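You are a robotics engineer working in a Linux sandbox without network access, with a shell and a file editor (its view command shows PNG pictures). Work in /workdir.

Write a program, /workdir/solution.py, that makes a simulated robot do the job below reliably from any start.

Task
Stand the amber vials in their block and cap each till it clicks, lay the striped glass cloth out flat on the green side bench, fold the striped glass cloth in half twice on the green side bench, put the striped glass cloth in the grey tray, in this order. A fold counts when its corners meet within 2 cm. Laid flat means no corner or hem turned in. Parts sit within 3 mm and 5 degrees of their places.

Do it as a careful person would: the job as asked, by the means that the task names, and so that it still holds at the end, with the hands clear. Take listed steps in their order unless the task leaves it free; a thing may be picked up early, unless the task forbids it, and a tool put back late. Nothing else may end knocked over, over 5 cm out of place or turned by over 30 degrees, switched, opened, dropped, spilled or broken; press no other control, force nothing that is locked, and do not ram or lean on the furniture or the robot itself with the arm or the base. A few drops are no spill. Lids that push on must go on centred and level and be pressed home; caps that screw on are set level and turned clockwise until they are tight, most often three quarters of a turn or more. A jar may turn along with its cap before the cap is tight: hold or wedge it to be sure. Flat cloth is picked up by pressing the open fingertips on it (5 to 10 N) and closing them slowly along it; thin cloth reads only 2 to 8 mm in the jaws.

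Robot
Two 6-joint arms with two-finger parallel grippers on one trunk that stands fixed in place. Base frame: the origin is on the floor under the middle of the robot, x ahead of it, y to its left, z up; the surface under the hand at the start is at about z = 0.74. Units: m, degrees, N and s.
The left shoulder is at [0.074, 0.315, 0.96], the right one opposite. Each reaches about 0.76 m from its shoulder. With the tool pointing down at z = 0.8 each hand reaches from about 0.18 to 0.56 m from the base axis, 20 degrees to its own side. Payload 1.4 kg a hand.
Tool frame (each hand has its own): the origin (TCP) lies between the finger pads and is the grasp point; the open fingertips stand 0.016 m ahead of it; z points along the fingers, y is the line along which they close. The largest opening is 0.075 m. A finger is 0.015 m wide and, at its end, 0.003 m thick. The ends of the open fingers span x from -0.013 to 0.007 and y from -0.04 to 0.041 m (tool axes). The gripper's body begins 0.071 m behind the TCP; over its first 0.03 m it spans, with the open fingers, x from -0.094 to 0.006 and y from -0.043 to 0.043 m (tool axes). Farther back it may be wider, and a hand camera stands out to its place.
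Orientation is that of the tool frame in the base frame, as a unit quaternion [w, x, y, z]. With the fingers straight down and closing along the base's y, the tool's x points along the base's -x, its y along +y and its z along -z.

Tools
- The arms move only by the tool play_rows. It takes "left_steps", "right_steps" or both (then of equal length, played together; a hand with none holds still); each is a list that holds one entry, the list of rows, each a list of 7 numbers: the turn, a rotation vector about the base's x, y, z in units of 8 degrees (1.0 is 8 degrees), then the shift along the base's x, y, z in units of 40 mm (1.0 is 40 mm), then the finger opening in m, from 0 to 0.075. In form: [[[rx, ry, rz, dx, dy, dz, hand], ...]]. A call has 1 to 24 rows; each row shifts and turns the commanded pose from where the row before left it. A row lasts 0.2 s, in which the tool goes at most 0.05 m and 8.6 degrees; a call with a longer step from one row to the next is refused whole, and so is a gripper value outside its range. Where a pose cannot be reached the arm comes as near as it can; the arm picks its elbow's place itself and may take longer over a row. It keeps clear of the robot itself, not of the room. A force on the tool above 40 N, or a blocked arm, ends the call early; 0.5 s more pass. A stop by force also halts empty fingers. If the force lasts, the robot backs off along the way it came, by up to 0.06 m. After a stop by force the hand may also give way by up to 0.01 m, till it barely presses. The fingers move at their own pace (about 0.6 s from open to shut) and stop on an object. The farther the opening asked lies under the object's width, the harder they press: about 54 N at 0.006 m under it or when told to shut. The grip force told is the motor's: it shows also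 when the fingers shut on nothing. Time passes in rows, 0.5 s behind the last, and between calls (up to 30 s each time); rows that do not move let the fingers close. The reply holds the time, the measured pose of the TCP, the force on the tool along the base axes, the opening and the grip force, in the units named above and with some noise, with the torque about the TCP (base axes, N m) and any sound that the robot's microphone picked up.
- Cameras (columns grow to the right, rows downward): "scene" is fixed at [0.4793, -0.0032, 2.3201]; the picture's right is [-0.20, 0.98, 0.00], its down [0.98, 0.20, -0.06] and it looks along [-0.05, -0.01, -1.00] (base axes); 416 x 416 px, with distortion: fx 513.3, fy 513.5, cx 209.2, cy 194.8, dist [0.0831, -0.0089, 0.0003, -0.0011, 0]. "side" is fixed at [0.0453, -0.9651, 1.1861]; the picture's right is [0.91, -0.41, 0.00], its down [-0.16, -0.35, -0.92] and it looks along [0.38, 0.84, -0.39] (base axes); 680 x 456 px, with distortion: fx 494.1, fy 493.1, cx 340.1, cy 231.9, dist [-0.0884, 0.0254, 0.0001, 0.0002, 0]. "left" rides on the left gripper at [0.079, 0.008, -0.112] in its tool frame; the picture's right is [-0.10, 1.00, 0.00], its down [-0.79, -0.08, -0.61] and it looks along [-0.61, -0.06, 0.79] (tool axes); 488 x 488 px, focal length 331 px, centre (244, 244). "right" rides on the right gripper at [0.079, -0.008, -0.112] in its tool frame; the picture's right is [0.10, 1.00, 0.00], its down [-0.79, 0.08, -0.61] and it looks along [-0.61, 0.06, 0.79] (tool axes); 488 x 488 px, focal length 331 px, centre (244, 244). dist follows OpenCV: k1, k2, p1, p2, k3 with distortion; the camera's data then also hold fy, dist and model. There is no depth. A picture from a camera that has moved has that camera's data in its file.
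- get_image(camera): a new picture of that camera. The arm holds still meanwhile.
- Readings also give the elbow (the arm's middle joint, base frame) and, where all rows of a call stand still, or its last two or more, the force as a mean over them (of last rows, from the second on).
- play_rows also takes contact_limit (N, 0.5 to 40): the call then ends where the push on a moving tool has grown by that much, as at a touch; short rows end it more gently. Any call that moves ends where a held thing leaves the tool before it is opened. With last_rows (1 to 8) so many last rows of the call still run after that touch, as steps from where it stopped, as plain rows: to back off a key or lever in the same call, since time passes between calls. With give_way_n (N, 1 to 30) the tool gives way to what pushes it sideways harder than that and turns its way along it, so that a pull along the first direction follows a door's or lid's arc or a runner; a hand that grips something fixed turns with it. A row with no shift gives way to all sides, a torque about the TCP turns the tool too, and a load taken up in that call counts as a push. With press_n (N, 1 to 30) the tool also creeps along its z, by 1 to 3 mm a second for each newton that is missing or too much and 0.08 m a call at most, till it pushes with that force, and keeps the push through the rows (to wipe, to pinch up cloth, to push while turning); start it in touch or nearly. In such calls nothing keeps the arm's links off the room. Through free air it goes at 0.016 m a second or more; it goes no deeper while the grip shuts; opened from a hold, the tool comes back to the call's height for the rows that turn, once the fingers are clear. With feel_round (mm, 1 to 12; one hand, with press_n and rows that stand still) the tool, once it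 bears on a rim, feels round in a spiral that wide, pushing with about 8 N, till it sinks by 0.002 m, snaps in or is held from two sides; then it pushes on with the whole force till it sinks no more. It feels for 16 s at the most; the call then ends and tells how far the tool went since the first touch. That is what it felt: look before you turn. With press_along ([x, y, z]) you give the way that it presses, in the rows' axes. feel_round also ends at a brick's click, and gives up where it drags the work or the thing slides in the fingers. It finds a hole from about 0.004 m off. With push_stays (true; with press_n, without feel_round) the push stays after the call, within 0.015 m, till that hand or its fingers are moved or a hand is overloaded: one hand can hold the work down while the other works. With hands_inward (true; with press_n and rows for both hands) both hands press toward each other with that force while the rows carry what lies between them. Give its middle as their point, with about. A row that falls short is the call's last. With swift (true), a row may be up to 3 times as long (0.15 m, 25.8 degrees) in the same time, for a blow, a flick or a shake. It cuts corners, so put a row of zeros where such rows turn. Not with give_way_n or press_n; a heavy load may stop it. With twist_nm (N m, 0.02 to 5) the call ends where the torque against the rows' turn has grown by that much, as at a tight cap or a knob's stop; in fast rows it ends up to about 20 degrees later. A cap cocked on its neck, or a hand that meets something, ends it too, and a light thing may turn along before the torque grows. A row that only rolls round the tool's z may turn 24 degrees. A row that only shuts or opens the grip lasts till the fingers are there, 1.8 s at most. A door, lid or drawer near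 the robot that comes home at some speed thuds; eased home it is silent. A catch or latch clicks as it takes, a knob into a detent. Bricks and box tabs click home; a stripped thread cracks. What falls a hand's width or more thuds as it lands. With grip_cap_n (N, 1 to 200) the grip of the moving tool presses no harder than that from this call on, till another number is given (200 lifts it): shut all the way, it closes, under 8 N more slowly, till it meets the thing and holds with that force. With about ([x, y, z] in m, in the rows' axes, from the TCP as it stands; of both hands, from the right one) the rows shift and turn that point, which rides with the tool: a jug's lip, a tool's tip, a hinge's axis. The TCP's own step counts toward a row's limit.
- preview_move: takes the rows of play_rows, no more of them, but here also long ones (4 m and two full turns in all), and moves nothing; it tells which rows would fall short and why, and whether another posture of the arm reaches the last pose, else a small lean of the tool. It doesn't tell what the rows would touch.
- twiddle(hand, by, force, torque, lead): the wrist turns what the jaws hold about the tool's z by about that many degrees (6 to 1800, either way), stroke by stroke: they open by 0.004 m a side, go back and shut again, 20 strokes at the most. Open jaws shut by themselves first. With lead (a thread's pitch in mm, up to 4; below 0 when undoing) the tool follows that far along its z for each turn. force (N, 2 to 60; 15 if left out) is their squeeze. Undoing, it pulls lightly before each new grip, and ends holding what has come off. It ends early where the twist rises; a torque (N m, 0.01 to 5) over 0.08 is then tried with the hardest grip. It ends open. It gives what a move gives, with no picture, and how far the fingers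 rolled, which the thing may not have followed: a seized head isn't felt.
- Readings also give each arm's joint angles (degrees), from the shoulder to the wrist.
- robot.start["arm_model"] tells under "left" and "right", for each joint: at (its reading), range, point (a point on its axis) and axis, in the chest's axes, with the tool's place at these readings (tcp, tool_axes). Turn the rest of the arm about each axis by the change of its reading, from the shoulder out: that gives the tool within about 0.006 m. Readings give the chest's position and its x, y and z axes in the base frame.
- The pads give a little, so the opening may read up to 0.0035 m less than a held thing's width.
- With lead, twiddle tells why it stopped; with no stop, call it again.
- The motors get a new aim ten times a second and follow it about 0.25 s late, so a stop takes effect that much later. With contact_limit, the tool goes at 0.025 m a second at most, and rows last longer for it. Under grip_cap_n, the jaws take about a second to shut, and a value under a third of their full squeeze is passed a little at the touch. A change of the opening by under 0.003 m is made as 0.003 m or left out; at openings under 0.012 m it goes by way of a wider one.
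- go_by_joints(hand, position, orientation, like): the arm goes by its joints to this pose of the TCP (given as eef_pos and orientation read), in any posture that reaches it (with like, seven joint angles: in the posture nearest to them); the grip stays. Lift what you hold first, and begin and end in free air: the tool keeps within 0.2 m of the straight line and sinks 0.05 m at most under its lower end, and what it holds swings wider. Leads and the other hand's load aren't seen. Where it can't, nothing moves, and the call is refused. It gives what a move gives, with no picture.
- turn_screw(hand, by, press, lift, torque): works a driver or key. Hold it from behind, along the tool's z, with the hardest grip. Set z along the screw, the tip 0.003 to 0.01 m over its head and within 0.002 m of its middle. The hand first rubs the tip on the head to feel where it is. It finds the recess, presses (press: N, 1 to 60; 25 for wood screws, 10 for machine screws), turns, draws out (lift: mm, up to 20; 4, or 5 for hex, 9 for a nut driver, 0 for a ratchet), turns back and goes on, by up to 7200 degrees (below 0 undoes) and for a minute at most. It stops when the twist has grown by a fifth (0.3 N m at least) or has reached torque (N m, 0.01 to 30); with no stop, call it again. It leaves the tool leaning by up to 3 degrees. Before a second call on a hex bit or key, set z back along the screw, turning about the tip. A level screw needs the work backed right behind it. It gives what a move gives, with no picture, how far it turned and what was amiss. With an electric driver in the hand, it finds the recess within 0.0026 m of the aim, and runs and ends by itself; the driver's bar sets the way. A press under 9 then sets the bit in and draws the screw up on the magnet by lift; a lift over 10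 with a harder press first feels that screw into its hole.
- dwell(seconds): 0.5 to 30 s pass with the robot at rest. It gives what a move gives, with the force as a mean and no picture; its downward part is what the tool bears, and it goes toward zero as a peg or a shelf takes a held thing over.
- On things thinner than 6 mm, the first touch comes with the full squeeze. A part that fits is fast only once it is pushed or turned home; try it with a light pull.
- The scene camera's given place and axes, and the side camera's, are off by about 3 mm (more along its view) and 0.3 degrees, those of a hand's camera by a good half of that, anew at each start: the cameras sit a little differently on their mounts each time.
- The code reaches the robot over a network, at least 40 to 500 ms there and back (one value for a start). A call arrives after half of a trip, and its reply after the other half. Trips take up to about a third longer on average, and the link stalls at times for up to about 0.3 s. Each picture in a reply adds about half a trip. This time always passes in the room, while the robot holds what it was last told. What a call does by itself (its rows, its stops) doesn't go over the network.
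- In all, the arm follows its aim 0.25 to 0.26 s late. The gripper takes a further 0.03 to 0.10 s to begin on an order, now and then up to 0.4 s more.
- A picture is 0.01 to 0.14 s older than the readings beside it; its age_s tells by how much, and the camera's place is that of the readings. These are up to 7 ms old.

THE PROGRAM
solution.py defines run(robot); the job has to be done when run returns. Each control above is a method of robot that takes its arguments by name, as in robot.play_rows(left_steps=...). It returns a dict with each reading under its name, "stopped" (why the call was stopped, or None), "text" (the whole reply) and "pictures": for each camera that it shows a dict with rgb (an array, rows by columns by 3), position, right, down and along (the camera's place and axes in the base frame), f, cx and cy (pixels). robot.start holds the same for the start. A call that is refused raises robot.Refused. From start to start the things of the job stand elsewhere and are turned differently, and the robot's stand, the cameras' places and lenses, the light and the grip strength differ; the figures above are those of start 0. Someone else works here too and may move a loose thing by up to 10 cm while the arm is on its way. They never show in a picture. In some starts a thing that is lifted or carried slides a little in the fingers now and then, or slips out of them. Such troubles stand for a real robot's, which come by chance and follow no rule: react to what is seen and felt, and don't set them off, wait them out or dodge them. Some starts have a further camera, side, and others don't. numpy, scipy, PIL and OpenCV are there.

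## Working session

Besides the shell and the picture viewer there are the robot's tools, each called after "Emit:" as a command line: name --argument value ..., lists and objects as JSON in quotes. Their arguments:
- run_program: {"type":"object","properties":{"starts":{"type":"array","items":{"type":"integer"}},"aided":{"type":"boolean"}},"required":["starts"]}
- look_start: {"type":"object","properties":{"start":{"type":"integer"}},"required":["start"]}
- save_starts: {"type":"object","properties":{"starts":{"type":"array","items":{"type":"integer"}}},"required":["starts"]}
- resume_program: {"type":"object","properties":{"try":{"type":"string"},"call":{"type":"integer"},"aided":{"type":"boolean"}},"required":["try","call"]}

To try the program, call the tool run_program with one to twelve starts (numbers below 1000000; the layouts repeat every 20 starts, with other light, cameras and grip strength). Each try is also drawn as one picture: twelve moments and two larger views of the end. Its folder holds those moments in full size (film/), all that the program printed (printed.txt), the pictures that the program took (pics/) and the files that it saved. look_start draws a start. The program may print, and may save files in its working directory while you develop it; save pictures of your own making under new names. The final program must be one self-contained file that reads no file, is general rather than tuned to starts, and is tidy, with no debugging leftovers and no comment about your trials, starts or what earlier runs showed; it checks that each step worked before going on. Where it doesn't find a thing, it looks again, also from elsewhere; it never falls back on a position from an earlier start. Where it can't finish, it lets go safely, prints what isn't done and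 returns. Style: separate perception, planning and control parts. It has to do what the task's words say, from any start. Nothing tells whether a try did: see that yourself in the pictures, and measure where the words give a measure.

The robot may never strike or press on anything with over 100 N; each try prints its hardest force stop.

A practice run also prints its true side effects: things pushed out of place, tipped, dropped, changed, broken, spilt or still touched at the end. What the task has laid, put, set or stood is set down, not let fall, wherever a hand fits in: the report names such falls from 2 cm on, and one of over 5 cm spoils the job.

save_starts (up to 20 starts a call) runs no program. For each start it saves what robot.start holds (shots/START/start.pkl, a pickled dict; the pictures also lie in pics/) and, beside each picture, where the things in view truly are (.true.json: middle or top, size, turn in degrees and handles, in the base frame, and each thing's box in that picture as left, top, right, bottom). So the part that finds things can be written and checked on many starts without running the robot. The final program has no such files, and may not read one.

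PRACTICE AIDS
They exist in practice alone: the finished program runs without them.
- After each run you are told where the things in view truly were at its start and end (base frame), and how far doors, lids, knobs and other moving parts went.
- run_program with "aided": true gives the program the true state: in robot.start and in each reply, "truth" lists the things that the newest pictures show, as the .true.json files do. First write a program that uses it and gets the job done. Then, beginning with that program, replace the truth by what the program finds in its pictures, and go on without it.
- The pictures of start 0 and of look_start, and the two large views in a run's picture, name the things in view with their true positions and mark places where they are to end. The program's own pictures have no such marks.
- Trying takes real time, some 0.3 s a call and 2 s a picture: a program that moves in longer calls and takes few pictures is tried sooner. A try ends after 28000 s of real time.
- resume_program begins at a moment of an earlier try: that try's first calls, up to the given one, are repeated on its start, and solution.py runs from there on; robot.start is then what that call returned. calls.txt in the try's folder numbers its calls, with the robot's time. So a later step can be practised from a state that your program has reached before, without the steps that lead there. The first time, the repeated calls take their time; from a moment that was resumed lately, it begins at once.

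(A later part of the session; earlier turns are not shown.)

```bash
cd /workdir; cat src/d_ctrl.py src/d_ucloth.py; cat dev/x_log.py dev/e18.py dev/mk.sh
```

```text
# =====================================================================================================
# Control
# =====================================================================================================

ROW_SHIFT, ROW_TURN, ROW_TIME, ROWS_PER_CALL = 0.04, 8.0, 0.2, 24
JOINT_STIFFNESS = vec(80, 80, 80, 10, 10, 10)


class Trouble(Exception):
    """A step that did not work."""


class Friction:
    """How far an arm's joints trail their command: by an offset, and by a lag against the way each last moved."""

    def __init__(self):
        self.state = np.column_stack([np.zeros(6), np.radians([0.18, 0.8, 0.55, 0.4, 0.35, 0.3])])
        self.doubt = np.tile(np.diag(np.radians([0.3, 0.1]) ** 2), (6, 1, 1))
        self.side = np.zeros(6)

    def commands(self, at, command, path):
        """Joint commands with which joints that stand at these angles follow the path."""
        commands = []
        for wanted in path:
            moving = np.abs(wanted - at) > np.radians(0.06)
            self.side, at = np.where(moving, np.sign(wanted - at), self.side), np.where(moving, wanted, at)
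            command = np.where(moving, wanted + self.state[:, 0] + self.side * self.state[:, 1], command)
            commands.append(command)
        return commands

    def blur(self, degrees):
        self.doubt[:, 0, 0] += np.radians(degrees) ** 2

    def learn(self, trail):
        for j in np.nonzero(self.side)[0]:
            slope = vec(1, self.side[j])
            gain = self.doubt[j] @ slope / (slope @ self.doubt[j] @ slope + np.radians(0.18) ** 2)
            self.state[j] += gain * (trail[j] - slope @ self.state[j])
            self.doubt[j] += np.diag(np.radians([0.04, 0.01]) ** 2) - np.outer(gain, slope @ self.doubt[j])


class Arms:
    """Moves the two hands. All poses are true ones; the arm models turn them into the robot's own."""

    def __init__(self, robot):
        self.robot, self.reading, self.heard = robot, robot.start, ""
        self.model = {h: ArmModel(robot.start, h) for h in HANDS}
        self.friction = {h: Friction() for h in HANDS}
        self.told = {h: self.read(h) for h in HANDS}
        self.goal = {h: self.pose(h) for h in HANDS}
        self.jaws = {h: OPEN for h in HANDS}

    def read(self, hand):
        w, x, y, z = self.reading[hand + "_orientation"]
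        return np.array(self.reading[hand + "_eef_pos"], float), Rotation.from_quat([x, y, z, w]).as_matrix()

    def joints(self, hand):
        return self.model[hand].solve(*self.read(hand))[0]

    def pose(self, hand):
        return self.model[hand].pose(self.joints(hand))

    def opening(self, hand):
        return float(self.reading[hand + "_opening"])

    def force(self, hand):
        return np.array(self.reading.get(hand + "_mean force", self.reading[hand + "_force"]), float)

    def picture(self, camera, **options):
        picture = self.robot.get_image(camera=camera)["pictures"][camera]
        return HandView(picture, self.model[camera], self.opening(camera), **options) if camera in HANDS else View(picture)

    def send(self, tracks, **options):
        """Plays one commanded (position, axes, opening) per row and hand. Tells why it stopped, if it did."""
        rows, paths = {h: [] for h in tracks}, {h: [self.told[h]] for h in tracks}
        for row in zip(*tracks.values()):
            steps = {h: (rotvec(R @ paths[h][-1][1].T), p - paths[h][-1][0]) for h, (p, R, _) in zip(tracks, row)}
            longest = max(max(np.degrees(norm(turn)) / 8.5, norm(shift) / 0.049) for turn, shift in steps.values())
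            parts = int(longest) + 1
            for (hand, (turn, shift)), (_, _, jaws) in list(zip(steps.items(), row)) * parts:
                values = *np.degrees(turn) / parts / ROW_TURN, *shift / parts / ROW_SHIFT, np.clip(jaws, 0, OPEN)
                rows[hand].append([round(float(v), 6) for v in values])
                paths[hand].append((paths[hand][-1][0] + shift / parts, rot(turn / parts) @ paths[hand][-1][1]))
        count, self.heard = len(next(iter(rows.values()))), ""
        size = int(np.ceil(count / np.ceil(count / ROWS_PER_CALL)))
        for first in range(0, count, size):
            self.reading = self.robot.play_rows(**{h + "_steps": [rows[h][first:first + size]] for h in rows}, **options)
            self.heard += self.reading["text"]
            for hand in rows:
                self.jaws[hand], self.told[hand] = rows[hand][first:first + size][-1][6], paths[hand][first:first + size + 1][-1]
            stopped = self.reading["stopped"] or next((key for key in self.reading if "out of reach" in key), None)
            if stopped:
                self.relax(*rows)
                return stopped
        return None

    def relax(self, *hands):
        """Makes the pose that a hand has got to its command and its goal, so that it no longer presses or pulls."""
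        for hand in hands:
            at, self.told[hand] = self.reading, self.read(hand)
            try:
                self.reading = self.robot.go_by_joints(hand=hand, position=at[hand + "_eef_pos"],
                                                       orientation=at[hand + "_orientation"], like=at[hand + "_joint angles"])
            except self.robot.Refused:
                self.friction[hand].blur(1.0)
            self.goal[hand], self.friction[hand].side = self.pose(hand), np.zeros(6)

    def follow(self, tracks, **options):
        """Leads the hands along true (position, axes, opening) rows, allowing for the joints' friction."""
        commanded = {}
        for hand, track in tracks.items():
            model, path = self.model[hand], [self.model[hand].joints(p, R) for p, R, _ in track]
            commands = self.friction[hand].commands(self.joints(hand), model.solve(*self.told[hand])[0], path)
            commanded[hand] = [(*model.forward(q), row[2]) for q, row in zip(commands, track)]
            self.friction[hand].blur(0.1 * min(norm(path[-1] - self.joints(hand)), 1.0))
            self.goal[hand] = track[-1][:2]
        return self.send(commanded, **options)

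    def through(self, stations, speed=0.2, **options):
        """Moves through stations, each {hand: (position, axes[, opening])}; the hands arrive together."""
        return self.follow(plan_rows(self.model, self.goal, self.jaws, stations, speed), **options)

    def move(self, hand, p, R=None, jaws=None, **options):
        R = self.goal[hand][1] if R is None else R
        return self.through([{hand: (p, R, self.jaws[hand] if jaws is None else jaws)}], **options)

    def shift(self, hand, by, **options):
        return self.move(hand, self.goal[hand][0] + by, **options)

    def hold(self, jaws, rows=1, **options):
        """Keeps the commands and sets the {hand: opening}."""
        return self.send({h: [(*self.told[h], jaws[h])] * rows for h in jaws}, **options)

    def settle(self, *hands, within=0.001, tries=2):
        """Brings hands that are in free air closer to their goals."""
        for attempt in range(tries + 1):
            tracks = {}
            for hand in hands:
                self.friction[hand].learn(self.model[hand].solve(*self.told[hand])[0] - self.joints(hand))
                (p, R), (goal, axes) = self.pose(hand), self.goal[hand]
                if norm(p - goal) > within or norm(rotvec(R @ axes.T)) > 12 * within:
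                    tracks[hand] = [(goal, axes, self.jaws[hand])]
            if not tracks or attempt == tries or self.follow(tracks):
                return

    def lead(self, hand, force):
        """By how much the joints' commands must lead the joints for this force at the TCP."""
        points, axes, tcp, _ = self.model[hand].chain(self.joints(hand))
        return np.cross(axes, tcp - points) @ force / JOINT_STIFFNESS

    def push(self, forces, rows=4):
        """Adds {hand: force} to what the hands exert."""
        tracks = {}
        for hand, force in forces.items():
            model, lead = self.model[hand], self.lead(hand, force)
            told = model.solve(*self.told[hand])[0]
            tracks[hand] = [(*model.forward(told + lead * min(k / rows, 1)), self.jaws[hand]) for k in range(1, rows + 2)]
        return self.send(tracks)

    def feel_down(self, hand, newtons):
        """Presses what is held down and feels round until it sinks."""
        if not self.hold({hand: self.jaws[hand]}, rows=2, press_n=newtons, press_along=[0, 0, -1], feel_round=5):
            self.relax(hand)


class Fingertips:
    """Pinches cloth, carries it and lets it go."""

    def __init__(self, arms):
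        self.arms, self.angles = arms, {hand: np.zeros(3) for hand in HANDS}

    def place(self, hand):
        p, R = self.arms.goal[hand]
        return vec(*(p + R @ TIP), *self.angles[hand])

    def tip(self, hand):
        p, R = self.arms.pose(hand)
        return p + R @ TIP

    def apart(self):
        return norm(self.tip("left") - self.tip("right"))

    def holds(self, hand):
        return self.arms.jaws[hand] == 0 and self.arms.opening(hand) > 0.0002

    def through(self, stations, speed):
        stopped = self.arms.through(stations, speed=speed)
        if stopped:
            raise Trouble("the hands were stopped: " + stopped)

    def go(self, poses, jaws=OPEN):
        """Takes empty hands to {hand: pose}, well above all that is on the bench."""
        arms, height = self.arms, BENCH_Z + 0.12

        def high(hand, pose):
            return pose if pose[0][2] > height - 0.01 else moved(arms.model[hand], pose, (height - pose[0][2]) * UP)

        stations = [{h: high(h, arms.goal[h]) for h in poses if arms.goal[h][0][2] <= height - 0.01},
                    {h: (*high(h, pose), jaws) for h, pose in poses.items()},
                    {h: pose for h, pose in poses.items() if pose[0][2] <= height - 0.01}]
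        self.through([station for station in stations if station], 0.22)

    def park(self, *hands):
        self.go({hand: lookout(self.arms.model[hand], 45, 45) for hand in hands})

    def carry(self, *stops, speed=0.15):
        """Moves hands that hold the cloth through stops, each {hand: place}."""
        arms, hands = self.arms, list(stops[0])
        places = {h: np.array([self.place(h)] + [stop[h] for stop in stops]) for h in hands}
        steps = [np.diff(places[h], axis=0) for h in hands]
        seconds = np.max([np.maximum(np.linalg.norm(s[:, :3], axis=1) / speed, np.linalg.norm(s[:, 3:], axis=1) / 35)
                          for s in steps], axis=0)
        counts = np.maximum(np.ceil(seconds / ROW_TIME), 1).astype(int)
        poses = {h: plan_carry(arms.model[h], arms.goal[h], places[h], counts) for h in hands}
        if any(track is None for track in poses.values()):
            note(places)
            raise Trouble("a place is out of reach")
        self.angles.update({h: places[h][-1, 3:] for h in hands})
        stopped = arms.follow({h: [(p, R, 0.0) for p, R in poses[h]] for h in hands})
        if stopped:
            raise Trouble("the hands were stopped: " + stopped)
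        if not all(map(self.holds, hands)):
            raise Trouble("the cloth slipped out of the fingers")

    def over(self, places, height):
        """The poses at this height over {hand: place}."""
        poses = {h: exact_pose(place) for h, place in places.items()}
        return {h: (p + height * UP, R) if height < 0.021 else moved(self.arms.model[h], (p, R), height * UP)
                for h, (p, R) in poses.items()}

    def hover(self, places, wide):
        """Brings the open fingertips close over {hand: place}."""
        self.go(self.over(places, 0.05), wide)
        self.through([self.over(places, 0.015)], 0.1)
        self.arms.settle(*places, within=0.002)

    def rub(self, places, first, last, newtons, sweep=0 * UP):
        """Presses the fingertips down, slowly changes their opening, and lifts them a little.

        Two hands meanwhile move along the line between them, so that they neither pull nor push the cloth there."""
        arms, drift = self.arms, dict.fromkeys(places, sweep)
        for hand in places if len(places) > 1 else ():
            way = unit((places[other(hand)] - places[hand])[:3])
            drift[hand] = (first - last) / 2 * abs(direction(places[hand][3] + 90) @ way) * way
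        self.through([self.over(places, -0.001)], 0.04)
        arms.push({h: -newtons * UP for h in places}, rows=2)
        note("  pressed", *[(h[0], np.round((self.tip(h) - places[h][:3]) * 1e3), np.round(places[h][3:5]), float(arms.force(h)[2]), round(float(arms.reading[h + '_ft_torque'] @ direction(places[h][3])), 2)) for h in places])
        parts = np.r_[np.linspace(0, 1, int(abs(last - first) / 0.007) + 2)[1:], 1, 1, 1, 1]
        if arms.send({h: [(arms.told[h][0] + s * drift[h], arms.told[h][1], first + s * (last - first)) for s in parts] for h in places},
                     grip_cap_n=max(OPT["cap"], 1.4 * newtons)):
            arms.push({h: -newtons * UP for h in places}, rows=2)
            arms.hold({h: last for h in places}, rows=4)
        closed(self, places, last)
        self.through([self.over({h: shifted(place, drift[h]) for h, place in places.items()}, 0.02)], 0.06)
        self.angles.update({h: place[3:] for h, place in places.items()})

    def pinch(self, places, wide, newtons=8.0, sweep=0 * UP):
        self.hover(places, wide)
        self.rub(places, wide, 0.0, newtons, sweep)
        note("  lifted", *[(h[0], self.arms.opening(h)) for h in places])
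        if not all(map(self.holds, places)):
            raise Trouble("the fingers did not catch the cloth")

    def scoop(self, hand, scoop):
        """Slides one fingertip along the bench under a crease, and shuts the other on it."""
        arms, place, wide = self.arms, scoop.place, scoop.wide
        if place is None:
            raise Trouble("the cloth's crease is out of reach")
        before = {hand: shifted(place, -0.028 * scoop.inward)}
        self.hover(before, wide)
        self.through([self.over(before, 0.001)], 0.04)
        arms.push({hand: -3 * UP}, rows=2)
        p, R = arms.told[hand]
        track = [(p + s * 0.028 * scoop.inward, R, wide) for s in (0.25, 0.5, 0.75, 1, 1)]
        track += [(track[-1][0] + s * scoop.drift, R, (1 - s) * wide) for s in (0.15, 0.3, 0.45, 0.6, 0.8, 1, 1, 1, 1)]
        arms.send({hand: track[:5]})
        note("  under", np.round((self.tip(hand) - place[:3]) * 1e3), np.round(place[3:]), arms.force(hand)); truth("under", hand)
        arms.send({hand: track[5:]}, grip_cap_n=OPT["cap"])
        note("  shut", np.round((self.tip(hand) - place[:3]) * 1e3), arms.opening(hand))
        self.through([self.over({hand: shifted(place, scoop.drift)}, 0.02)], 0.06)
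        self.angles[hand] = place[3:]
        note("  lifted", arms.opening(hand))
        if not self.holds(hand):
            raise Trouble("the fingers did not catch the cloth")

    def draw_apart(self, places, by):
        """Presses both hands' open fingertips on the cloth and draws them apart, each by so much."""
        arms = self.arms
        self.hover(places, 0.06)
        self.through([self.over(places, -0.001)], 0.04)
        arms.push({h: -5 * UP for h in places}, rows=2)
        ways = {h: by * unit((places[h] - places[other(h)])[:3]) for h in places}
        parts = np.r_[np.linspace(0, 1, int(by / 0.01) + 2)[1:], 1]
        arms.send({h: [(arms.told[h][0] + s * ways[h], arms.told[h][1], 0.06) for s in parts] for h in places})
        note("  drawn", by, [np.round((self.tip(h) - places[h][:3] - ways[h]) * 1e3) for h in places])
        self.through([self.over({h: vec(*at_height(self.tip(h), BENCH_Z), *places[h][3:]) for h in places}, 0.02)], 0.06)

    def smooth_out(self, hands, wide):
        """Lets go of cloth that is held just over the bench, and draws out the pleat that the pinch made."""
        places = {h: bench_place(self.arms.model[h], at_height(self.place(h), BENCH_Z), *self.angles[h][:2]) for h in hands}
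        if any(place is None for place in places.values()):
            return self.release(*hands)
        self.through([self.over(places, 0.008)], 0.06)
        self.rub(places, 0.0, wide, 5.0)

    def release(self, *hands):
        """Opens the fingers and draws them back."""
        arms = self.arms
        arms.send({h: [(*arms.told[h], opening) for opening in (0.008, 0.016, 0.025)] for h in hands})
        arms.through([{h: moved(arms.model[h], arms.goal[h], 0.02 * UP - 0.035 * arms.goal[h][1][:, 2]) for h in hands}], speed=0.1)


import pickle, time, json
np.set_printoptions(precision=4, suppress=True, linewidth=160)
_LOG=open('note.txt','w')
def note(*a):
    print(*a,file=_LOG); _LOG.flush()
class Log:
    def __init__(s,robot):
        s.r=robot; s.Refused=robot.Refused; s.start=robot.start; s.log=[('start',{},s.slim(robot.start))]; s.n=0; s.truth=robot.start.get('truth'); s.t0=time.time()
    def slim(s,r):
        r=dict(r); r['pictures']={c:{k:v for k,v in p.items() if k!='rgb'} for c,p in r.get('pictures',{}).items()}; return r
    def __getattr__(s,n):
        def f(**k):
            t=time.time()
            r=getattr(s.r,n)(**k); r['real']=time.time()-t; s.log.append((n,k,s.slim(r))); s.n+=1
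            if r.get('truth'): s.truth=r['truth']
            ex={a:b for a,b in r.items() if not (a.startswith(('left_','right_','chest','stopped in')) or 'allow a turn' in a or a in('text','t','truth','pictures','real','taken')) and b is not None}
            if ex: note('   #%d t=%s %s'%(s.n,r.get('t'),n),ex)
            return r
        return f
    def save(s):
        pickle.dump(s.log,open('log.pkl','wb')); note('real time',time.time()-s.t0)
    def thing(s,name): return [t for t in s.truth if name in t['name']]
_DBG=[]; _R=[]
def dbg(view,things,name,mark=None):
    im=view.rgb[:,:,::-1].copy(); im[view.clear==0]=im[view.clear==0]*0.7+(40,0,0); k=2
    im=cv2.resize(im,None,fx=k,fy=k,interpolation=cv2.INTER_CUBIC); px=[]
    for K,f,a in things: px+=list(view.project(f+K.outline(view.position-f-0.5*K.height*a,a)[0]))
    if mark is not None: px+=list(view.project(mark.outline(view)[1]))
    for q in px: cv2.circle(im,tuple(int(round(v)) for v in np.clip((q+0.5)*k-0.5,-99,1999)),1,(0,255,255),-1)
    cv2.imwrite('d%03d_%s.png'%(_R[0].n,name),im[60:620,200:760])
def truth_near(p):
    t=[t for t in (_R[0].truth or []) if 'centre' in t]
    if not t: return ''
    t=sorted(t,key=lambda t:norm(np.array(t['centre'])-p))[:2]
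    return [(a['name'][:7],np.round((np.array(a['centre'])-p)*1e3).astype(int).tolist()[:2],a.get('foot_top_z'),a.get('tilt')) for a in t if norm((np.array(a['centre'])-p)[:2])<0.02]
def run(robot):
    R=Log(robot); _R.append(R)
    try: go(R)
    except Exception:
        import traceback; note(traceback.format_exc()); print(traceback.format_exc()[-300:])
    finally: R.save()
def cloth_truth():
    c=_R[0].thing('cloth') if _R[0].truth else []
    return (np.array(c[0]['own_corners']),c[0]) if c else (None,None)
def tell(tag):
    C,c=cloth_truth()
    if C is None: return note('T',tag,'#',_R[0].n)
    d=lambda i,j:int(norm(C[i]-C[j])*1e3)
    note('T',tag,'#',_R[0].n,'t',_R[0].log[-1][2].get('t'),str(np.round(C*1e3).astype(int).tolist()).replace(' ',''),c['lies_open'],'top',c['top_z'],'d01,32,03,12,02,13',d(0,1),d(3,2),d(0,3),d(1,2),d(0,2),d(1,3))
def truth(tag,cam='side'):
    R=_R[0]
    if not R.truth: return
    if cam is None: R.get_image(camera='scene'); return tell(tag)
    for k in {cam,'side'}:
        if k in R.start['pictures']: cv2.imwrite('s%03d_%s_%s.png'%(R.n,tag.split()[0],k),R.get_image(camera=k)['pictures'][k]['rgb'][:,:,::-1])
    if 'side' not in R.start['pictures']: R.get_image(camera='scene')
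    tell(tag)
_LAST={}
def mosaic(views,plan,z=.742):
    ws=[];ims=[]
    for v in views:
        px=plan.pixels(v,z).astype(np.float32); ins=cv2.remap(cv2.distanceTransform(np.pad(v.clear,1).astype(np.uint8),cv2.DIST_L2,3)[1:-1,1:-1],px,None,cv2.INTER_LINEAR)
        h=v.position[2]-z; sp=np.sum((plan.xy-v.position[:2])**2,-1); ws.append((np.clip(ins/15-.07,0,1)**2*h**6/(h*h+sp)**5)**4+1e-20); ims.append(cv2.remap(v.rgb[:,:,::-1].copy(),px,None,cv2.INTER_CUBIC))
    ws=np.array(ws); return ((ws[...,None]*np.array(ims)).sum(0)/ws.sum(0)[...,None]).astype(np.uint8)
def show(m,tag,views):
    c=(m.outline.max(0)+m.outline.min(0))/2 if len(m.outline) else vec(.45,0,0); plan=Plan(c[:2]-(.25,.325),c[:2]+(.25,.325),.001); im=mosaic(views,plan)[:500,:650].copy()
    f=lambda p:tuple(np.clip(plan.index(p)[::-1],-99,1999).astype(int).tolist()); C,c=cloth_truth()
    for k,p in enumerate([] if C is None else C): cv2.circle(im,f(p),9,(0,255,255) if k in(1,2) else (255,0,255),1)
    cv2.putText(im,'%d:%d %.2f'%(START,_R[0].n,m.area),(4,24),0,.8,(0,255,255),2)
    _LAST.update(im=im,f=f,name='m%04d.jpg'%_R[0].n); cv2.imwrite(_LAST['name'],im); tell(tag)
    S=m.survey; _LOOKS.append(dict(n=_R[0].n,ns=[v.n for v in views],C=C,tray=S.tray.pose.copy(),block=S.block.pose.copy(),open=c and c['lies_open'])); pickle.dump(_LOOKS,open('looks.pkl','wb'))
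_LOOKS=[]
_picture=Arms.picture
def _numbered(s,*a,**k):
    v=_picture(s,*a,**k); v.n=_R[0].n; return v
Arms.picture=_numbered
def mark_places(places):
    for h,p in places.items(): cv2.line(_LAST['im'],*[_LAST['f'](p[:3]+k*.025*direction(p[3]+90)) for k in (1,-1)],(255,80,0),2)
    cv2.imwrite(_LAST['name'],_LAST['im'])
def tell_quad(q,edges=()):
    note('Q %.2f'%q.seen.area,np.round(q.sides*1e3),np.round(q.matches,2),'%.0f %.0f'%(q.bulge*1e3,q.dent*1e3),'flat' if q.is_flat() else '')
def vary(*a): pass
import os
START=int(os.getcwd().split('start')[-1].split('_')[0]) if 'start' in os.getcwd() else 0
def closed(*a): pass
import traceback
RNG=np.random.default_rng(START)
class Late(Exception): pass
def now(): return [l[2]['t'] for l in _R[0].log if l[2].get('t') is not None][-1]
PASSES=[0]
def vary(tag,g):
    PASSES[0]+=tag=='edge'
    if now()>LIMIT or (PASSES[0]>4 and LASTQ[0].is_open()): raise Late()
    note('V',tag,dict(side=int(g.side),merit=round(float(g.merit),1),m=[round(float(t.match),2) for t in g.tips.values()]))
LASTQ=[None]; _tq=tell_quad
def tell_quad(q): LASTQ[0]=q; _tq(q)
LIMIT=900
def roughly(q,times):
    e=np.array(q.size)-(CLOTH_WIDTH/2,CLOTH_LENGTH/times); return q.stripes_across and -.05<e.min() and e.max()<.06
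def go(R):
    W=Workplace(R); W.calibrate(); K=(START//20)
    OPT['cap']=(12.,25.,12.,200.)[K%4]; note('CAP',OPT['cap'])
    C=ClothWork(W)
    try: C.make_room()
    except Trouble as e: note('TROUBLE room',e)
    note('ROOM',C.centre,W.survey.tray.pose,W.survey.block.pose,now())
    def step(name,f,q,same,keys,tries=3):
        for attempt in range(tries):
            OPT.update({k:float(RNG.choice(v)) for k,v in keys.items()}); note(name,{k:OPT[k] for k in keys})
            try: f(q); ok=True
            except Trouble as e: note('TROUBLE',e); C.let_go(); ok=False
            q=Quad(C.look()); tell_quad(q)
            if not same(q): break
        return q
    def partial(q):
        place=C.lift_middle(q,.10); C.tips.carry({'right':shifted(place,.02*UP)},speed=.1); C.tips.smooth_out(['right'],OPT['wide2'])
    def again(q):
        C.lift_packet(q); C.lay_packet(.225,0,OPT['lean3'])
    F2=dict(share=[.5,.62],press=[8,16],wide2=[.075,.075,.062],lean2=[22])
    SC=dict(roll=[42,56],under=[.008,.016],stay=[0,1],lean3=[25])
    seen=C.look(); cycle=K
    while now()<LIMIT:
        PASSES[0]=0; cycle+=1
        try: q=C.spread(seen,[])
        except (Late,Trouble) as e:
            note('TROUBLE spread',e); q=Quad(C.look())
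            if not q.is_open(): break
        q=step('FOLD 1',C.fold_lengthwise,q,Quad.is_open,dict(lean1=[22]))
        note('  folded',q.is_folded(1))
        for n in range(3*(cycle%3!=0)):
            if not roughly(q,1): break
            q=step('PART',partial,q,None or (lambda q:False),F2)
            if q.size[1]>.3 and q.size[1]<.466: q=step('DRAW',C.draw_out,q,lambda q:.3<q.size[1]<.45,{},2)
        if roughly(q,1):
            q=step('FOLD 2',C.fold_across,q,lambda q:roughly(q,1),F2)
            note('  folded',q.is_folded(2))
            for n in range(3):
                if roughly(q,2): q=step('AGAIN',again,q,lambda q:False,SC)
            if roughly(q,2):
                q=step('STOW',C.stow,q,lambda q:roughly(q,2) and not W.survey.tray.covers(q.centre,TRAY_SIZE,0),SC)
                truth('stowed')
                if now()>LIMIT-200: break
        seen=q.seen
    try: C.tray.put_back(); C.tips.park('right'); C.block.put_back()
    except Trouble as e: note('TROUBLE back',e)
    C.tips.park(*HANDS); truth('end')
#!/bin/bash
# mk.sh exp [rundir]: builds solution.py for an experiment
cd /workdir
cat src/a_geom.py src/b_cam.py src/b_survey.py src/b_things.py $(ls src/b_u*.py src/[c-e]_*.py 2>/dev/null) dev/x_log.py > solution.py
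if [ -n "$2" ]; then python3 - "$2" >> solution.py <<'PY'
import pickle,sys
s=pickle.load(open(sys.argv[1]+'/log.pkl','rb'))[0][2]
print('START0=',repr(pickle.dumps(s)))
PY
fi
cat dev/$1.py >> solution.py
python3 -m py_compile solution.py
```

```bash
cd /workdir; cat src/e_job.py; cat dev/zoom.py dev/pick.py dev/t_ear.py dev/t_hist.py
```

```text
# =====================================================================================================
# The job: getting to know the bench
# =====================================================================================================

CRUISE = BENCH_Z + 0.085


class Workplace:
    """The arms, and what is known of the bench."""

    def __init__(self, robot):
        self.arms = Arms(robot)
        self.models, self.survey, self.fixed_views = self.arms.model, None, []
        self.fixed_cameras = [name for name in ("scene", "side") if name in robot.start["pictures"]]

    def look(self, poses):
        poses = {hand: pose for hand, pose in poses.items() if pose is not None}
        if poses:
            self.arms.through([poses], speed=0.22)
        return [self.arms.picture(hand) for hand in poses]

    def lookouts(self, outward=45, heading=45):
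        return {hand: lookout(self.models[hand], outward, heading) for hand in HANDS}

    def find_landmarks(self, survey):
        views = self.fixed_views = [self.arms.picture(name) for name in self.fixed_cameras]
        for edge in map(find_bench_edge, views):
            if survey.bench.pose is None and edge is not None:
                survey.bench.put((edge, 0.0, 0.0))
        for mark, shape in ((survey.block, (BLOCK_SIZE, BLOCK_TOP, range(-30, 31, 10))),
                            (survey.tray, (TRAY_SIZE, TRAY_TOP - 0.01, range(-45, 46, 5)))):
            (score, pose), view = max(((find_box(view, *shape), view) for view in views), key=lambda match: match[0][0])
            if mark.pose is None and score > 0.6:
                mark.put(pose)
                mark.follow(view, (3, 2))
                mark.put(mark.pose)

    def take_survey(self):
        """Finds the landmarks, and the arms' errors from pictures of them. Tells whether all pictures agree."""
        survey = Survey(self.models)
        for outward, heading in ((45, 45), (0, 0), (-25, -35), (80, 80)):
            if outward < 80 or len(survey.landmarks()) < 3:
                survey.views += self.look(self.lookouts(outward, heading))
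            if len(survey.landmarks()) < 3:
                self.find_landmarks(survey)
        if len(survey.landmarks()) < 3:
            return False
        block, tray, close = at_height(survey.block.pose, BLOCK_TOP), at_height(survey.tray.pose, TRAY_TOP), []
        for turn, tilt, distance in ((0, -8, 0.26), (50, 5, 0.25), (0, 30, 0.28), (-50, 5, 0.25), (0, 5, 0.33)):
            close += self.look({"left": gaze(self.models["left"], block, distance, turn, tilt),
                                "right": gaze(self.models["right"], tray, distance + 0.13, -turn, tilt, 140)})
        survey.views += close
        for hand in HANDS:
            self.models[hand].errors[:] = ArmModel.USUAL
            survey.tips[hand] = find_fingertips(survey.views_of(hand))
            survey.align_wrist(hand)
        survey.adjust((18, 14, 10, 10, 6, 4, 3))
        survey.ends = find_bench_ends(survey.views + self.fixed_views, survey.bench.pose[0])
        self.survey, self.arms.goal = survey, {hand: self.arms.pose(hand) for hand in HANDS}
        shares = [(survey.block if view.model is self.models["left"] else survey.tray).agreement(view) for view in close]
        note("survey", np.round(shares, 2), survey.block.pose, survey.tray.pose, survey.bench.pose[0], survey.ends)
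        return min(shares) > 0.3

    def calibrate(self):
        if not any(self.take_survey() for _ in range(3)) and self.survey is None:
            raise Trouble("the bench, the block or the tray was not found")
        self.arms.through([{"right": self.lookouts()["right"]}])


# =====================================================================================================
# The job: vials and caps
# =====================================================================================================

HOLE_FLOOR, CAP_OVERLAP = BLOCK_TOP - 0.016, 0.010
HOLES = range(4)


class VialWork:
    """Stands the vials in the block and caps them."""

    def __init__(self, place):
        self.arms, self.survey, self.block = place.arms, place.survey, place.survey.block
        self.hand, self.model, self.parts = "left", place.models["left"], Parts(place.survey)
        self.filled, self.unclicked, self.held = {VIAL: set(), CAP: set()}, set(), None
        self.heap = heap_posts(self.survey.views + place.fixed_views, self.survey)
        for view in self.survey.views:
            self.parts.notice(view)

    def seat(self, kind, number):
        """Where the foot of a part is to end."""
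        z = HOLE_FLOOR + (VIAL.height - CAP_OVERLAP if kind is CAP else 0.0)
        return self.block.placed(at_height(hole_centres()[number], z))

    def room(self, but=None):
        slab = self.block.placed([(x, y, 0) for x in np.linspace(-0.019, 0.019, 4) for y in np.linspace(-0.079, 0.079, 14)])
        posts = [(x, y, 0.009, BLOCK_TOP) for x, y, _ in slab] + self.heap + self.parts.posts(but)
        posts += [(x, y, 0.008, TRAY_TOP) for x, y, _ in self.survey.tray.placed(rectangle(TRAY_SIZE, 0, 0.02, 0)[0])]
        posts += [(*self.seat(kind, number)[:2], kind.radius, self.seat(kind, number)[2] + kind.height)
                  for kind, numbers in self.filled.items() for number in numbers if number != but]
        return Room(posts, self.survey)

    def across(self):
        return float(np.degrees(self.block.pose[2]))

    def travel(self, p, R, jaws=None, grip=None):
        """Goes up, over and down to a pose, high enough for the hand and what it holds."""
        arms, hand = self.arms, self.hand
        (start, axes), cloud = arms.goal[hand], hand_cloud(self.model, OPEN)
        cloud = cloud if grip is None else np.vstack([cloud, grip.foot])
        height = CRUISE - min((cloud @ R[2]).min(), (cloud @ axes[2]).min())
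        jaws = arms.jaws[hand] if jaws is None else jaws
        stations = [(at_height(start, height), axes)] if start[2] < height - 0.002 else []
        stations += [(at_height(p, max(p[2], height)), R, jaws)] + ([(p, R, jaws)] if p[2] < height else [])
        if arms.through([{hand: station} for station in stations], speed=0.18):
            raise Trouble("the hand was stopped on its way")
        if grip is not None and arms.opening(hand) < 0.01:
            raise Trouble("the %s was lost" % grip.kind.name)

    def look_at(self, target, distance=0.33, turn=0.0, grip=None):
        pose = gaze(self.model, target, distance, turn, 10)
        if pose is not None:
            self.travel(*pose, OPEN if grip is None else None, grip)
        return self.arms.picture(self.hand)

    def hunt(self):
        """Looks round the block until all parts that are still wanted are known."""
        wanted = {kind: len(HOLES) - len(numbers) for kind, numbers in self.filled.items()}
        if all(len(self.parts.of(kind)) >= count for kind, count in wanted.items()):
            return
        scene, centre = self.arms.picture("scene"), at_height(self.block.pose, BENCH_Z)
        hints = [foot for kind in wanted for foot in self.parts.search(scene, kind)]
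        places = [centre + (x, y, 0) for x, y in ((0.2, 0.15), (0.2, -0.15), (0, -0.3), (-0.1, -0.1), (-0.1, 0.12), (0.05, 0.28))]
        for number, target in enumerate(hints + places):
            if all(len(self.parts.of(kind)) >= count for kind, count in wanted.items()):
                return
            if number >= len(hints) or all(norm(target - part.foot) > 0.025 for part in self.parts.items):
                self.parts.notice(self.look_at(target))

    def track_block(self, view):
        """Follows the block in a hand camera's picture. Tells whether it is still about where it was."""
        before, clear = (self.block.pose, self.block.rise), view.clear.copy()
        for number in self.filled[VIAL]:
            view.hide(VIAL.hull(self.seat(VIAL, number) + 0.004 * UP), 5)
        share, view.clear = self.block.follow(view, (8, 5, 3, 2), rise=0.001), clear
        note("  block", (self.block.pose - before[0]) * 1e3, "rise %.1f" % (self.block.rise * 1e3), "%.2f" % share)
        if share <= 0.55:
            self.block.pose, self.block.rise = before
        return share > 0.55

    def find_block(self, grip=None):
        """Looks for the block afresh."""
        before = self.block.pose
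        for turn in (0, 45, -45):
            view = self.look_at(at_height(self.block.pose, BLOCK_TOP), 0.36, turn, grip)
            score, pose = find_box(view, BLOCK_SIZE, BLOCK_TOP, np.degrees(before[2]) + np.arange(-80, 91, 5))
            self.block.pose = pose if score > 0.5 else before
            if self.track_block(view):
                return
        self.block.pose = before
        raise Trouble("the block was not found")

    def take(self, part, grip, heading):
        arms, hand, kind = self.arms, self.hand, part.kind
        note("take", kind.name, part.foot, "tilt %d heading %d" % (grip.tilt, heading))
        planned = part.foot
        self.travel(*grip.pose(part.foot + (CRUISE - BENCH_Z - grip.kind.height / 2) * UP, heading), OPEN)
        view = arms.picture(hand, border=4)
        if part not in self.parts.notice(view):
            self.parts.items = [other for other in self.parts.items if other is not part]
            dbg(view, [(kind, part.foot, UP)], 'gone')
            raise Trouble("the %s is not where it was" % kind.name)
        if norm(part.foot - planned) > 0.008:
            raise Trouble("the %s has moved" % kind.name)
        p, R = grip.pose(part.foot, heading)
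        arms.move(hand, p + (0.04 if kind is VIAL else 0.025) * UP, R, grip.wide, speed=0.1)
        arms.settle(hand, within=0.002)
        stopped = arms.move(hand, p + 0.004 * UP, speed=0.05)
        view = arms.picture(hand, border=2)
        foot, _, share = kind.fit(view, at_height(part.foot, BENCH_Z), spread=(0.004, 0.004, 0.0007, 0.001), reaches=(10, 6, 3, 2))
        note("  low", (part.foot - planned) * 1e3, (foot - part.foot) * 1e3, "%.2f" % share, truth_near(foot))
        if stopped or share < 0.4 or arms.pose(hand)[0][2] > p[2] + 0.011:
            dbg(view, [(kind, foot, UP)], 'low')
            raise Trouble("the fingers did not get round the %s" % kind.name)
        arms.move(hand, *grip.pose(foot, heading), speed=0.03)
        arms.settle(hand, within=0.0012)
        p, R = arms.pose(hand)
        arms.hold({hand: 2 * kind.radius - 0.008}, rows=2)
        arms.hold({hand: 0.0})
        self.parts.items.remove(part)
        if abs(arms.opening(hand) + 0.001 - 2 * kind.radius) > 0.003:
            raise Trouble("the fingers did not close on the %s" % kind.name)
        grip.foot, self.held = R.T @ (foot - p) * (1, 0, 1), grip

    def let_go(self, grip):
        self.arms.relax(self.hand)
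        self.arms.hold({self.hand: grip.loose}, rows=2)
        self.held = None
        self.arms.shift(self.hand, (0.03 if grip.kind is VIAL else 0.02) * UP, speed=0.05)

    def set_aside(self, grip):
        """Stands the held part on a free spot of the bench."""
        spot = free_spot(self.model, grip, self.room())
        if spot is None:
            raise Trouble("there is no room for the " + grip.kind.name)
        foot, heading = spot
        note("aside", foot, heading)
        self.travel(*grip.pose(foot + 0.02 * UP, heading), grip=grip)
        grip.see(self.arms.picture(self.hand, border=2))
        self.arms.move(self.hand, *grip.pose(foot + 0.006 * UP, heading), speed=0.04)
        self.arms.move(self.hand, *grip.pose(foot - 0.004 * UP, heading), speed=0.02)
        self.let_go(grip)
        self.parts.items.append(Part(grip.kind, foot, 0.3))

    def fetch(self, kind, number):
        """Picks up the nearest loose part for this hole. One that takes a steep hand is first brought nearer."""
        self.hunt()
        if not self.parts.of(kind):
            raise Trouble("no %s was found" % kind.name)
        part = min(self.parts.of(kind), key=lambda part: self.model.distance(part.foot))
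        room, seat = self.room(part), self.seat(kind, number)
        cost, grip, heading = plan_pick(self.model, kind, part.foot, room, seat, self.across())
        easy = plan_pick(self.model, kind, seat, self.room(number), None, None)[1]
        if grip is None or easy is not None and grip.tilt > max(20, easy.tilt + 10):
            cost, grip, heading = plan_pick(self.model, kind, part.foot, room, None, None)
            if grip is None:
                raise Trouble("a %s is out of reach" % kind.name)
            self.take(part, grip, heading)
            self.set_aside(grip)
            return None
        self.take(part, grip, heading)
        return grip

    def line_up(self, grip, number):
        """Brings the held part close over its seat. Gives the seat as it is seen from there, and the heading."""
        arms, hand, kind = self.arms, self.hand, grip.kind
        seat, heights = self.seat(kind, number), [0.06, 0.024] if kind is VIAL else [0.042, 0.026]
        for attempt in range(7):
            cost, heading = grip.best_heading(self.model, seat, grip.loose, self.room(number), self.across())
            if cost > 9:
                break
            pose = grip.pose(seat + heights[0] * UP, heading)
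            if len(heights) > 1:
                self.travel(*pose, grip=grip)
            elif arms.move(hand, *pose, speed=0.06) or arms.settle(hand):
                raise Trouble("the hand was stopped over the block")
            view = arms.picture(hand, border=2)
            if not grip.see(view):
                dbg(view, [(kind, *grip.placed(view.tool))], 'unseen')
                break
            found = self.track_block(view)
            dbg(view, [(kind, *grip.placed(view.tool))], 'up', self.block)
            if not found:
                self.find_block(grip)
                seat, heights = self.seat(kind, number), [0.06, heights[-1]]
                continue
            seat = self.seat(kind, number)
            if kind is CAP:
                foot, _, share = VIAL.fit(view, self.seat(VIAL, number), spread=(0.001, 0.001, 0.0005, 0.001), above=0.025)
                note("  mouth", (foot - self.seat(VIAL, number)) * 1e3, "%.2f" % share)
                seat = at_height(foot, seat[2])
            foot, axis = grip.placed(view.tool)
            note("  miss", (foot - seat) * 1e3)
            if len(heights) == 1 and norm((foot - seat)[:2]) < 0.0012 + 0.0003 * attempt and axis[2] > np.cos(0.03):
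                return seat, heading
            heights = heights[-1:]
        raise Trouble("the %s could not be lined up" % kind.name)

    def height(self, grip, seat):
        return grip.placed(self.arms.pose(self.hand))[0][2] - seat[2]

    def lower(self, grip, number, entered):
        """Lowers the held part till it is less than this high over its seat, feeling for the way in."""
        arms, hand = self.arms, self.hand
        for offset in (0.0, -0.0015, 0.0015):
            seat, heading = self.line_up(grip, number)
            seat = seat + offset * direction(heading)
            arms.move(hand, *grip.pose(seat + (entered - 0.004) * UP, heading), speed=0.02)
            note("  down %.1f" % (self.height(grip, seat) * 1e3))
            if self.height(grip, seat) < entered:
                arms.move(hand, *grip.pose(seat - 0.003 * UP, heading), speed=0.02)
            if self.height(grip, seat) > 0.005 and arms.opening(hand) > 0.01:
                arms.feel_down(hand, 6)
            note("  IN %.1f" % (self.height(grip, seat) * 1e3))
            if arms.opening(hand) < 0.01:
                raise Trouble("the %s was lost" % grip.kind.name)
            if self.height(grip, seat) < 0.005:
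                return
            arms.relax(hand)
            arms.shift(hand, 0.015 * UP, speed=0.04)
        raise Trouble("the %s did not go in" % grip.kind.name)

    def press_till_click(self, most):
        """Presses down harder and harder. Tells whether the cap clicked."""
        arms, hand = self.arms, self.hand
        z, force, clicked = arms.pose(hand)[0][2], 0.0, False
        while not clicked and force < most and arms.pose(hand)[0][2] > z - 0.008:
            stopped, force = arms.push({hand: -4.0 * UP}, rows=3), force + 4.0
            clicked = "snap" in arms.heard or "click" in arms.heard
            if stopped:
                return clicked
        note("  pressed", force, clicked, (arms.pose(hand)[0][2] - z) * 1e3, arms.force(hand))
        return clicked

    def thumb(self, number, heading, tilt):
        """Presses a cap home with the shut fingertips."""
        arms, hand, R = self.arms, self.hand, tool_axes(heading, tilt)
        p = self.seat(CAP, number) + CAP.height * UP - R @ vec(0.005 * np.sign(tilt), 0, 0.016)
        arms.hold({hand: 0.006}, rows=3)
        arms.move(hand, p + 0.008 * UP, R, speed=0.04)
        arms.settle(hand)
        arms.move(hand, p - 0.001 * UP, R, speed=0.02)
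        clicked = self.press_till_click(32)
        arms.relax(hand)
        arms.shift(hand, 0.02 * UP, speed=0.05)
        return clicked

    def place(self, kind, number):
        grip = self.fetch(kind, number)
        if grip is None:
            return
        self.lower(grip, number, 0.0125 if kind is VIAL else 0.0065)
        clicked = kind is VIAL or self.press_till_click(24)
        self.let_go(grip)
        self.filled[kind].add(number)
        if not clicked and not self.thumb(number, bearing(-self.arms.goal[self.hand][1][:, 0]), grip.tilt):
            self.unclicked.add(number)

    def recover(self):
        """After a step that did not work: stands what is held on the bench, and lifts the hand."""
        arms, hand = self.arms, self.hand
        if self.held is not None and arms.opening(hand) > 0.01:
            self.set_aside(self.held)
        self.held = None
        arms.hold({hand: max(arms.jaws[hand], 0.04)}, rows=2)
        p, R = arms.pose(hand)
        arms.move(hand, at_height(p, max(p[2], CRUISE + 0.02)), R, speed=0.08)

    def inspect(self, kind):
        """Checks in pictures that the holes have this part; those that have not count as empty again."""
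        missing = set(self.filled[kind])
        for turn in (0, 35, -35):
            self.find_block()
            centre = at_height(self.block.pose, BLOCK_TOP)
            view = self.look_at(centre, 0.24, self.across() - self.model.radial(centre) + turn)
            self.track_block(view)
            for number in sorted(missing):
                seat = self.seat(kind, number)
                foot, _, share = kind.fit(view, seat, spread=(0.001, 0.001, 0.002, 0.001), above=0.018 if kind is VIAL else -1.0)
                note("inspect", kind.name, number, (foot - seat) * 1e3, "%.2f" % share)
                if share > 0.5 and norm(foot - seat) < 0.0035:
                    missing.remove(number)
            if not missing:
                break
        self.filled[kind] -= missing

    def waiting(self, kind):
        return sorted((set(HOLES) if kind is VIAL else self.filled[VIAL]) - self.filled[kind])

    def run(self):
        for kind in (VIAL, CAP):
            for _ in range(18):
                if not self.waiting(kind):
                    break
                try:
                    self.place(kind, self.waiting(kind)[0])
                    if not self.waiting(kind):
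                        self.inspect(kind)
                except Trouble as trouble:
                    note("TROUBLE", trouble, self.arms.opening(self.hand))
                    dbg(self.arms.picture(self.hand), [], 'trouble')
                    self.recover()
# zoom.py RUN cols half_mm start:n:corner ...   corner crops from the mosaics
import sys,glob,cv2,numpy as np,pickle
run,cols,half=sys.argv[1],int(sys.argv[2]),int(sys.argv[3]); ims=[]
for a in sys.argv[4:]:
    s,n,c=a.split(':'); im=cv2.imread('/workdir/runs/%s_start%s/m%04d.jpg'%(run,s,int(n)))
    x={'l':100,'r':545}[c[1]]; y={'t':95,'b':405}[c[0]]
    im=cv2.copyMakeBorder(im,half,half,half,half,cv2.BORDER_CONSTANT)[y:y+2*half,x:x+2*half]; im=cv2.resize(im,(390,390),interpolation=cv2.INTER_CUBIC); cv2.putText(im,a,(4,20),0,.7,(0,255,255),2); ims.append(im)
ims+=[np.zeros_like(ims[0])]*(-len(ims)%cols)
cv2.imwrite('/workdir/dev/m0.png',np.vstack([np.hstack(ims[i:i+cols]) for i in range(0,len(ims),cols)]))
# pick.py RUN cols scale x0 x1 y0 y1 start:n ... -> crops of mosaics
import sys,glob,cv2,numpy as np
run,cols,k=sys.argv[1],int(sys.argv[2]),float(sys.argv[3]); x0,x1,y0,y1=map(int,sys.argv[4:8]); ims=[]
for a in sys.argv[8:]:
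    s,n=a.split(':'); im=cv2.imread('/workdir/runs/%s_start%s/m%04d.jpg'%(run,s,int(n)))[y0:y1,x0:x1]
    im=cv2.resize(im,None,fx=k,fy=k,interpolation=cv2.INTER_AREA if k<1 else cv2.INTER_CUBIC); cv2.putText(im,a,(4,16),0,.55,(0,255,255),2); ims.append(im)
ims+=[np.zeros_like(ims[0])]*(-len(ims)%cols)
cv2.imwrite('/workdir/dev/m0.png',np.vstack([np.hstack(ims[i:i+cols]) for i in range(0,len(ims),cols)]))
import re,sys,glob,numpy as np
def C(l): return np.array(eval(re.search(r'\[\[.*\]\]',l).group(0)),float)
def inset(c):
    d=lambda i,j:np.linalg.norm((c[i]-c[j])[:2]); s={0:1,1:0,2:3,3:2}; l={0:3,3:0,1:2,2:1}; g={0:2,2:0,1:3,3:1}
    return np.array([min(581-d(i,g[i]),1.4*(332-d(i,s[i]))+8,1.4*(472-d(i,l[i]))+8) for i in range(4)])
for run in sys.argv[1:]:
  for d in sorted(glob.glob('/workdir/runs/%s_start*'%run)):
    L=open(d+'/note.txt',errors='ignore').read().split('\n'); S=[]; act=None
    for i,l in enumerate(L):
        if l.startswith('T look') and '[[' in l: S.append(dict(c=C(l),n=l.split()[3],a=0,act='',op='',bad=''))
        elif S and l.startswith('Q '): S[-1]['a']=float(l.split()[1])
        elif S and l.startswith('V '): v=eval(l.split(' ',2)[2]); S[-1]['act']=l.split()[1][0]+{1:'<',-1:'>',0:''}[v['side']]
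        elif S and l.startswith('  lifted'): S[-1]['op']=[round(float(x)*1e3,1) for x in re.findall(r'0\.\d+',l)]
        elif S and l.startswith('TROUBLE'): S[-1]['bad']='!'
    out=[]
    for a,b in zip(S,S[1:]):
        if a['a']>.9 and b['a']>.9 and a['act'].startswith('e') and not a['bad']:
            ia,ib=inset(a['c']),inset(b['c']); x=a['c'][:,0]; held=(x<np.median(x))==(a['act']=='e<')
            for k in range(4):
                if max(ia[k],ib[k])>22: out.append('#%s c%d %s %d>%d'%(a['n'],k,'HELD%.1f'%a['op'][int(a['c'][k,1]<a['c'][:,1].mean())] if held[k] else 'free'+a['act'][1],ia[k],ib[k]))
    if out: print(d[-12:],'; '.join(out))
import re,sys,glob,numpy as np
for d in sorted(glob.glob('/workdir/runs/%s_start*'%sys.argv[1])):
    L=open(d+'/note.txt',errors='ignore').read().split('\n'); out=[]; n=0; on=False
    for l in L:
        if l.startswith('T look'): n=l.split()[3]
        if l.startswith('VIALS'): out.append('[V %d]'%float(l.split()[-1]))
        if l.startswith('Q '): a=float(l.split()[1]); out.append('%d%s'%(a*100,'F' if 'flat' in l else '')+('#'+n if len(sys.argv)>2 else ''))
        elif l.startswith('V '): v=eval(l.split(' ',2)[2]); out.append(l.split()[1][0]+{1:'<',-1:'>',0:''}[v['side']])
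        elif l.startswith('FOLD'): out.append('FOLD'+l.split()[1])
        elif l.startswith('STOW'): out.append('STOW')
        elif l.startswith('TROUBLE'): out.append('!'+('catch' if 'catch' in l else 'slip' if 'slip' in l or 'held thing' in l else 'reach' if 'reach' in l else 'nf' if 'not found' in l else l[8:40]))
    print(d[-3:],' '.join(out)[:900])
```

```bash
cd /workdir; ls runs; ls runs/026_start258 | head -100; python3 - <<'E'
import pickle
l=pickle.load(open('runs/026_start258/log.pkl','rb')) if __import__('os').path.exists('runs/026_start258/log.pkl') else None
print(l and len(l))
for n,k,r in l:
    if r.get('truth'):
        for t in r['truth']:
            if 'cloth' in t['name']: last=t
print(last)
E
```

```text
002_start0
003_start0
003_start10
003_start6
004_start0
005_start0
005_start1
005_start16
005_start17
006_start14
006_start18
007_start0
008_start0
009_start1
009_start10
009_start13
009_start2
009_start5
009_start6
009_start8
009_start9
010_start9
011_start0
011_start12
011_start2
012_start16
012_start19
012_start3
012_start5
013_start100
013_start101
013_start104
013_start106
013_start107
013_start108
013_start109
013_start110
013_start111
013_start113
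013_start118
013_start119
014_start100
014_start102
014_start103
014_start105
014_start109
014_start110
014_start111
014_start112
014_start113
014_start114
014_start115
014_start117
015_start100
016_start24
016_start4
016_start44
016_start64
017_start44
018_start18
018_start21
018_start29
018_start38
018_start49
018_start50
018_start58
018_start64
018_start69
018_start78
018_start85
018_start9
019_start18
019_start9
020_start120
020_start123
020_start125
020_start127
020_start128
020_start129
020_start130
020_start133
020_start134
020_start136
020_start138
020_start139
021_start100
021_start101
022_start140
022_start141
022_start142
022_start143
022_start144
022_start145
022_start146
022_start147
022_start149
022_start150
022_start153
022_start158
023_start160
023_start162
023_start163
023_start165
023_start166
023_start168
023_start169
023_start170
023_start171
023_start173
023_start176
023_start178
024_start178
025_start169
026_start208
026_start216
026_start218
026_start230
026_start238
026_start248
026_start250
026_start258
026_start268
026_start270
026_start276
026_start278
calls.txt
film
film.png
log.pkl
looks.pkl
m0047.jpg
m0069.jpg
m0096.jpg
m0120.jpg
m0147.jpg
m0174.jpg
m0201.jpg
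m0215.jpg
m0229.jpg
m0256.jpg
m0271.jpg
m0285.jpg
m0309.jpg
m0324.jpg
m0338.jpg
m0363.jpg
m0393.jpg
m0415.jpg
m0437.jpg
m0462.jpg
m0493.jpg
note.txt
pics
printed.txt
s185_up_right.png
s186_up_side.png
s240_up_right.png
s241_up_side.png
s293_up_right.png
s294_up_side.png
s346_up_right.png
s347_up_side.png
s351_laid_right.png
s352_laid_side.png
s371_under_right.png
s372_under_side.png
s376_up_right.png
s377_up_side.png
s381_laid_right.png
s382_laid_side.png
s399_under_right.png
s400_under_side.png
s421_under_right.png
s422_under_side.png
s446_under_right.png
s447_under_side.png
s470_under_right.png
s471_under_side.png
s475_up_right.png
s476_up_side.png
s478_carried_right.png
s479_carried_side.png
s481_laid_right.png
s482_laid_side.png
s493_stowed_side.png
s508_end_side.png
solution.py
510
{'name': 'striped glass cloth', 'centre': [0.555, -0.307, 0.749], 'corners': [[0.671, -0.224, 0.76], [0.44, -0.221, 0.756], [0.446, -0.389, 0.749], [0.671, -0.388, 0.746]], 'top_z': 0.761, 'own_corners': [[0.657, -0.327, 0.745], [0.67, -0.385, 0.745], [0.671, -0.388, 0.746], [0.662, -0.388, 0.758]], 'lies_open': 0.26}
```

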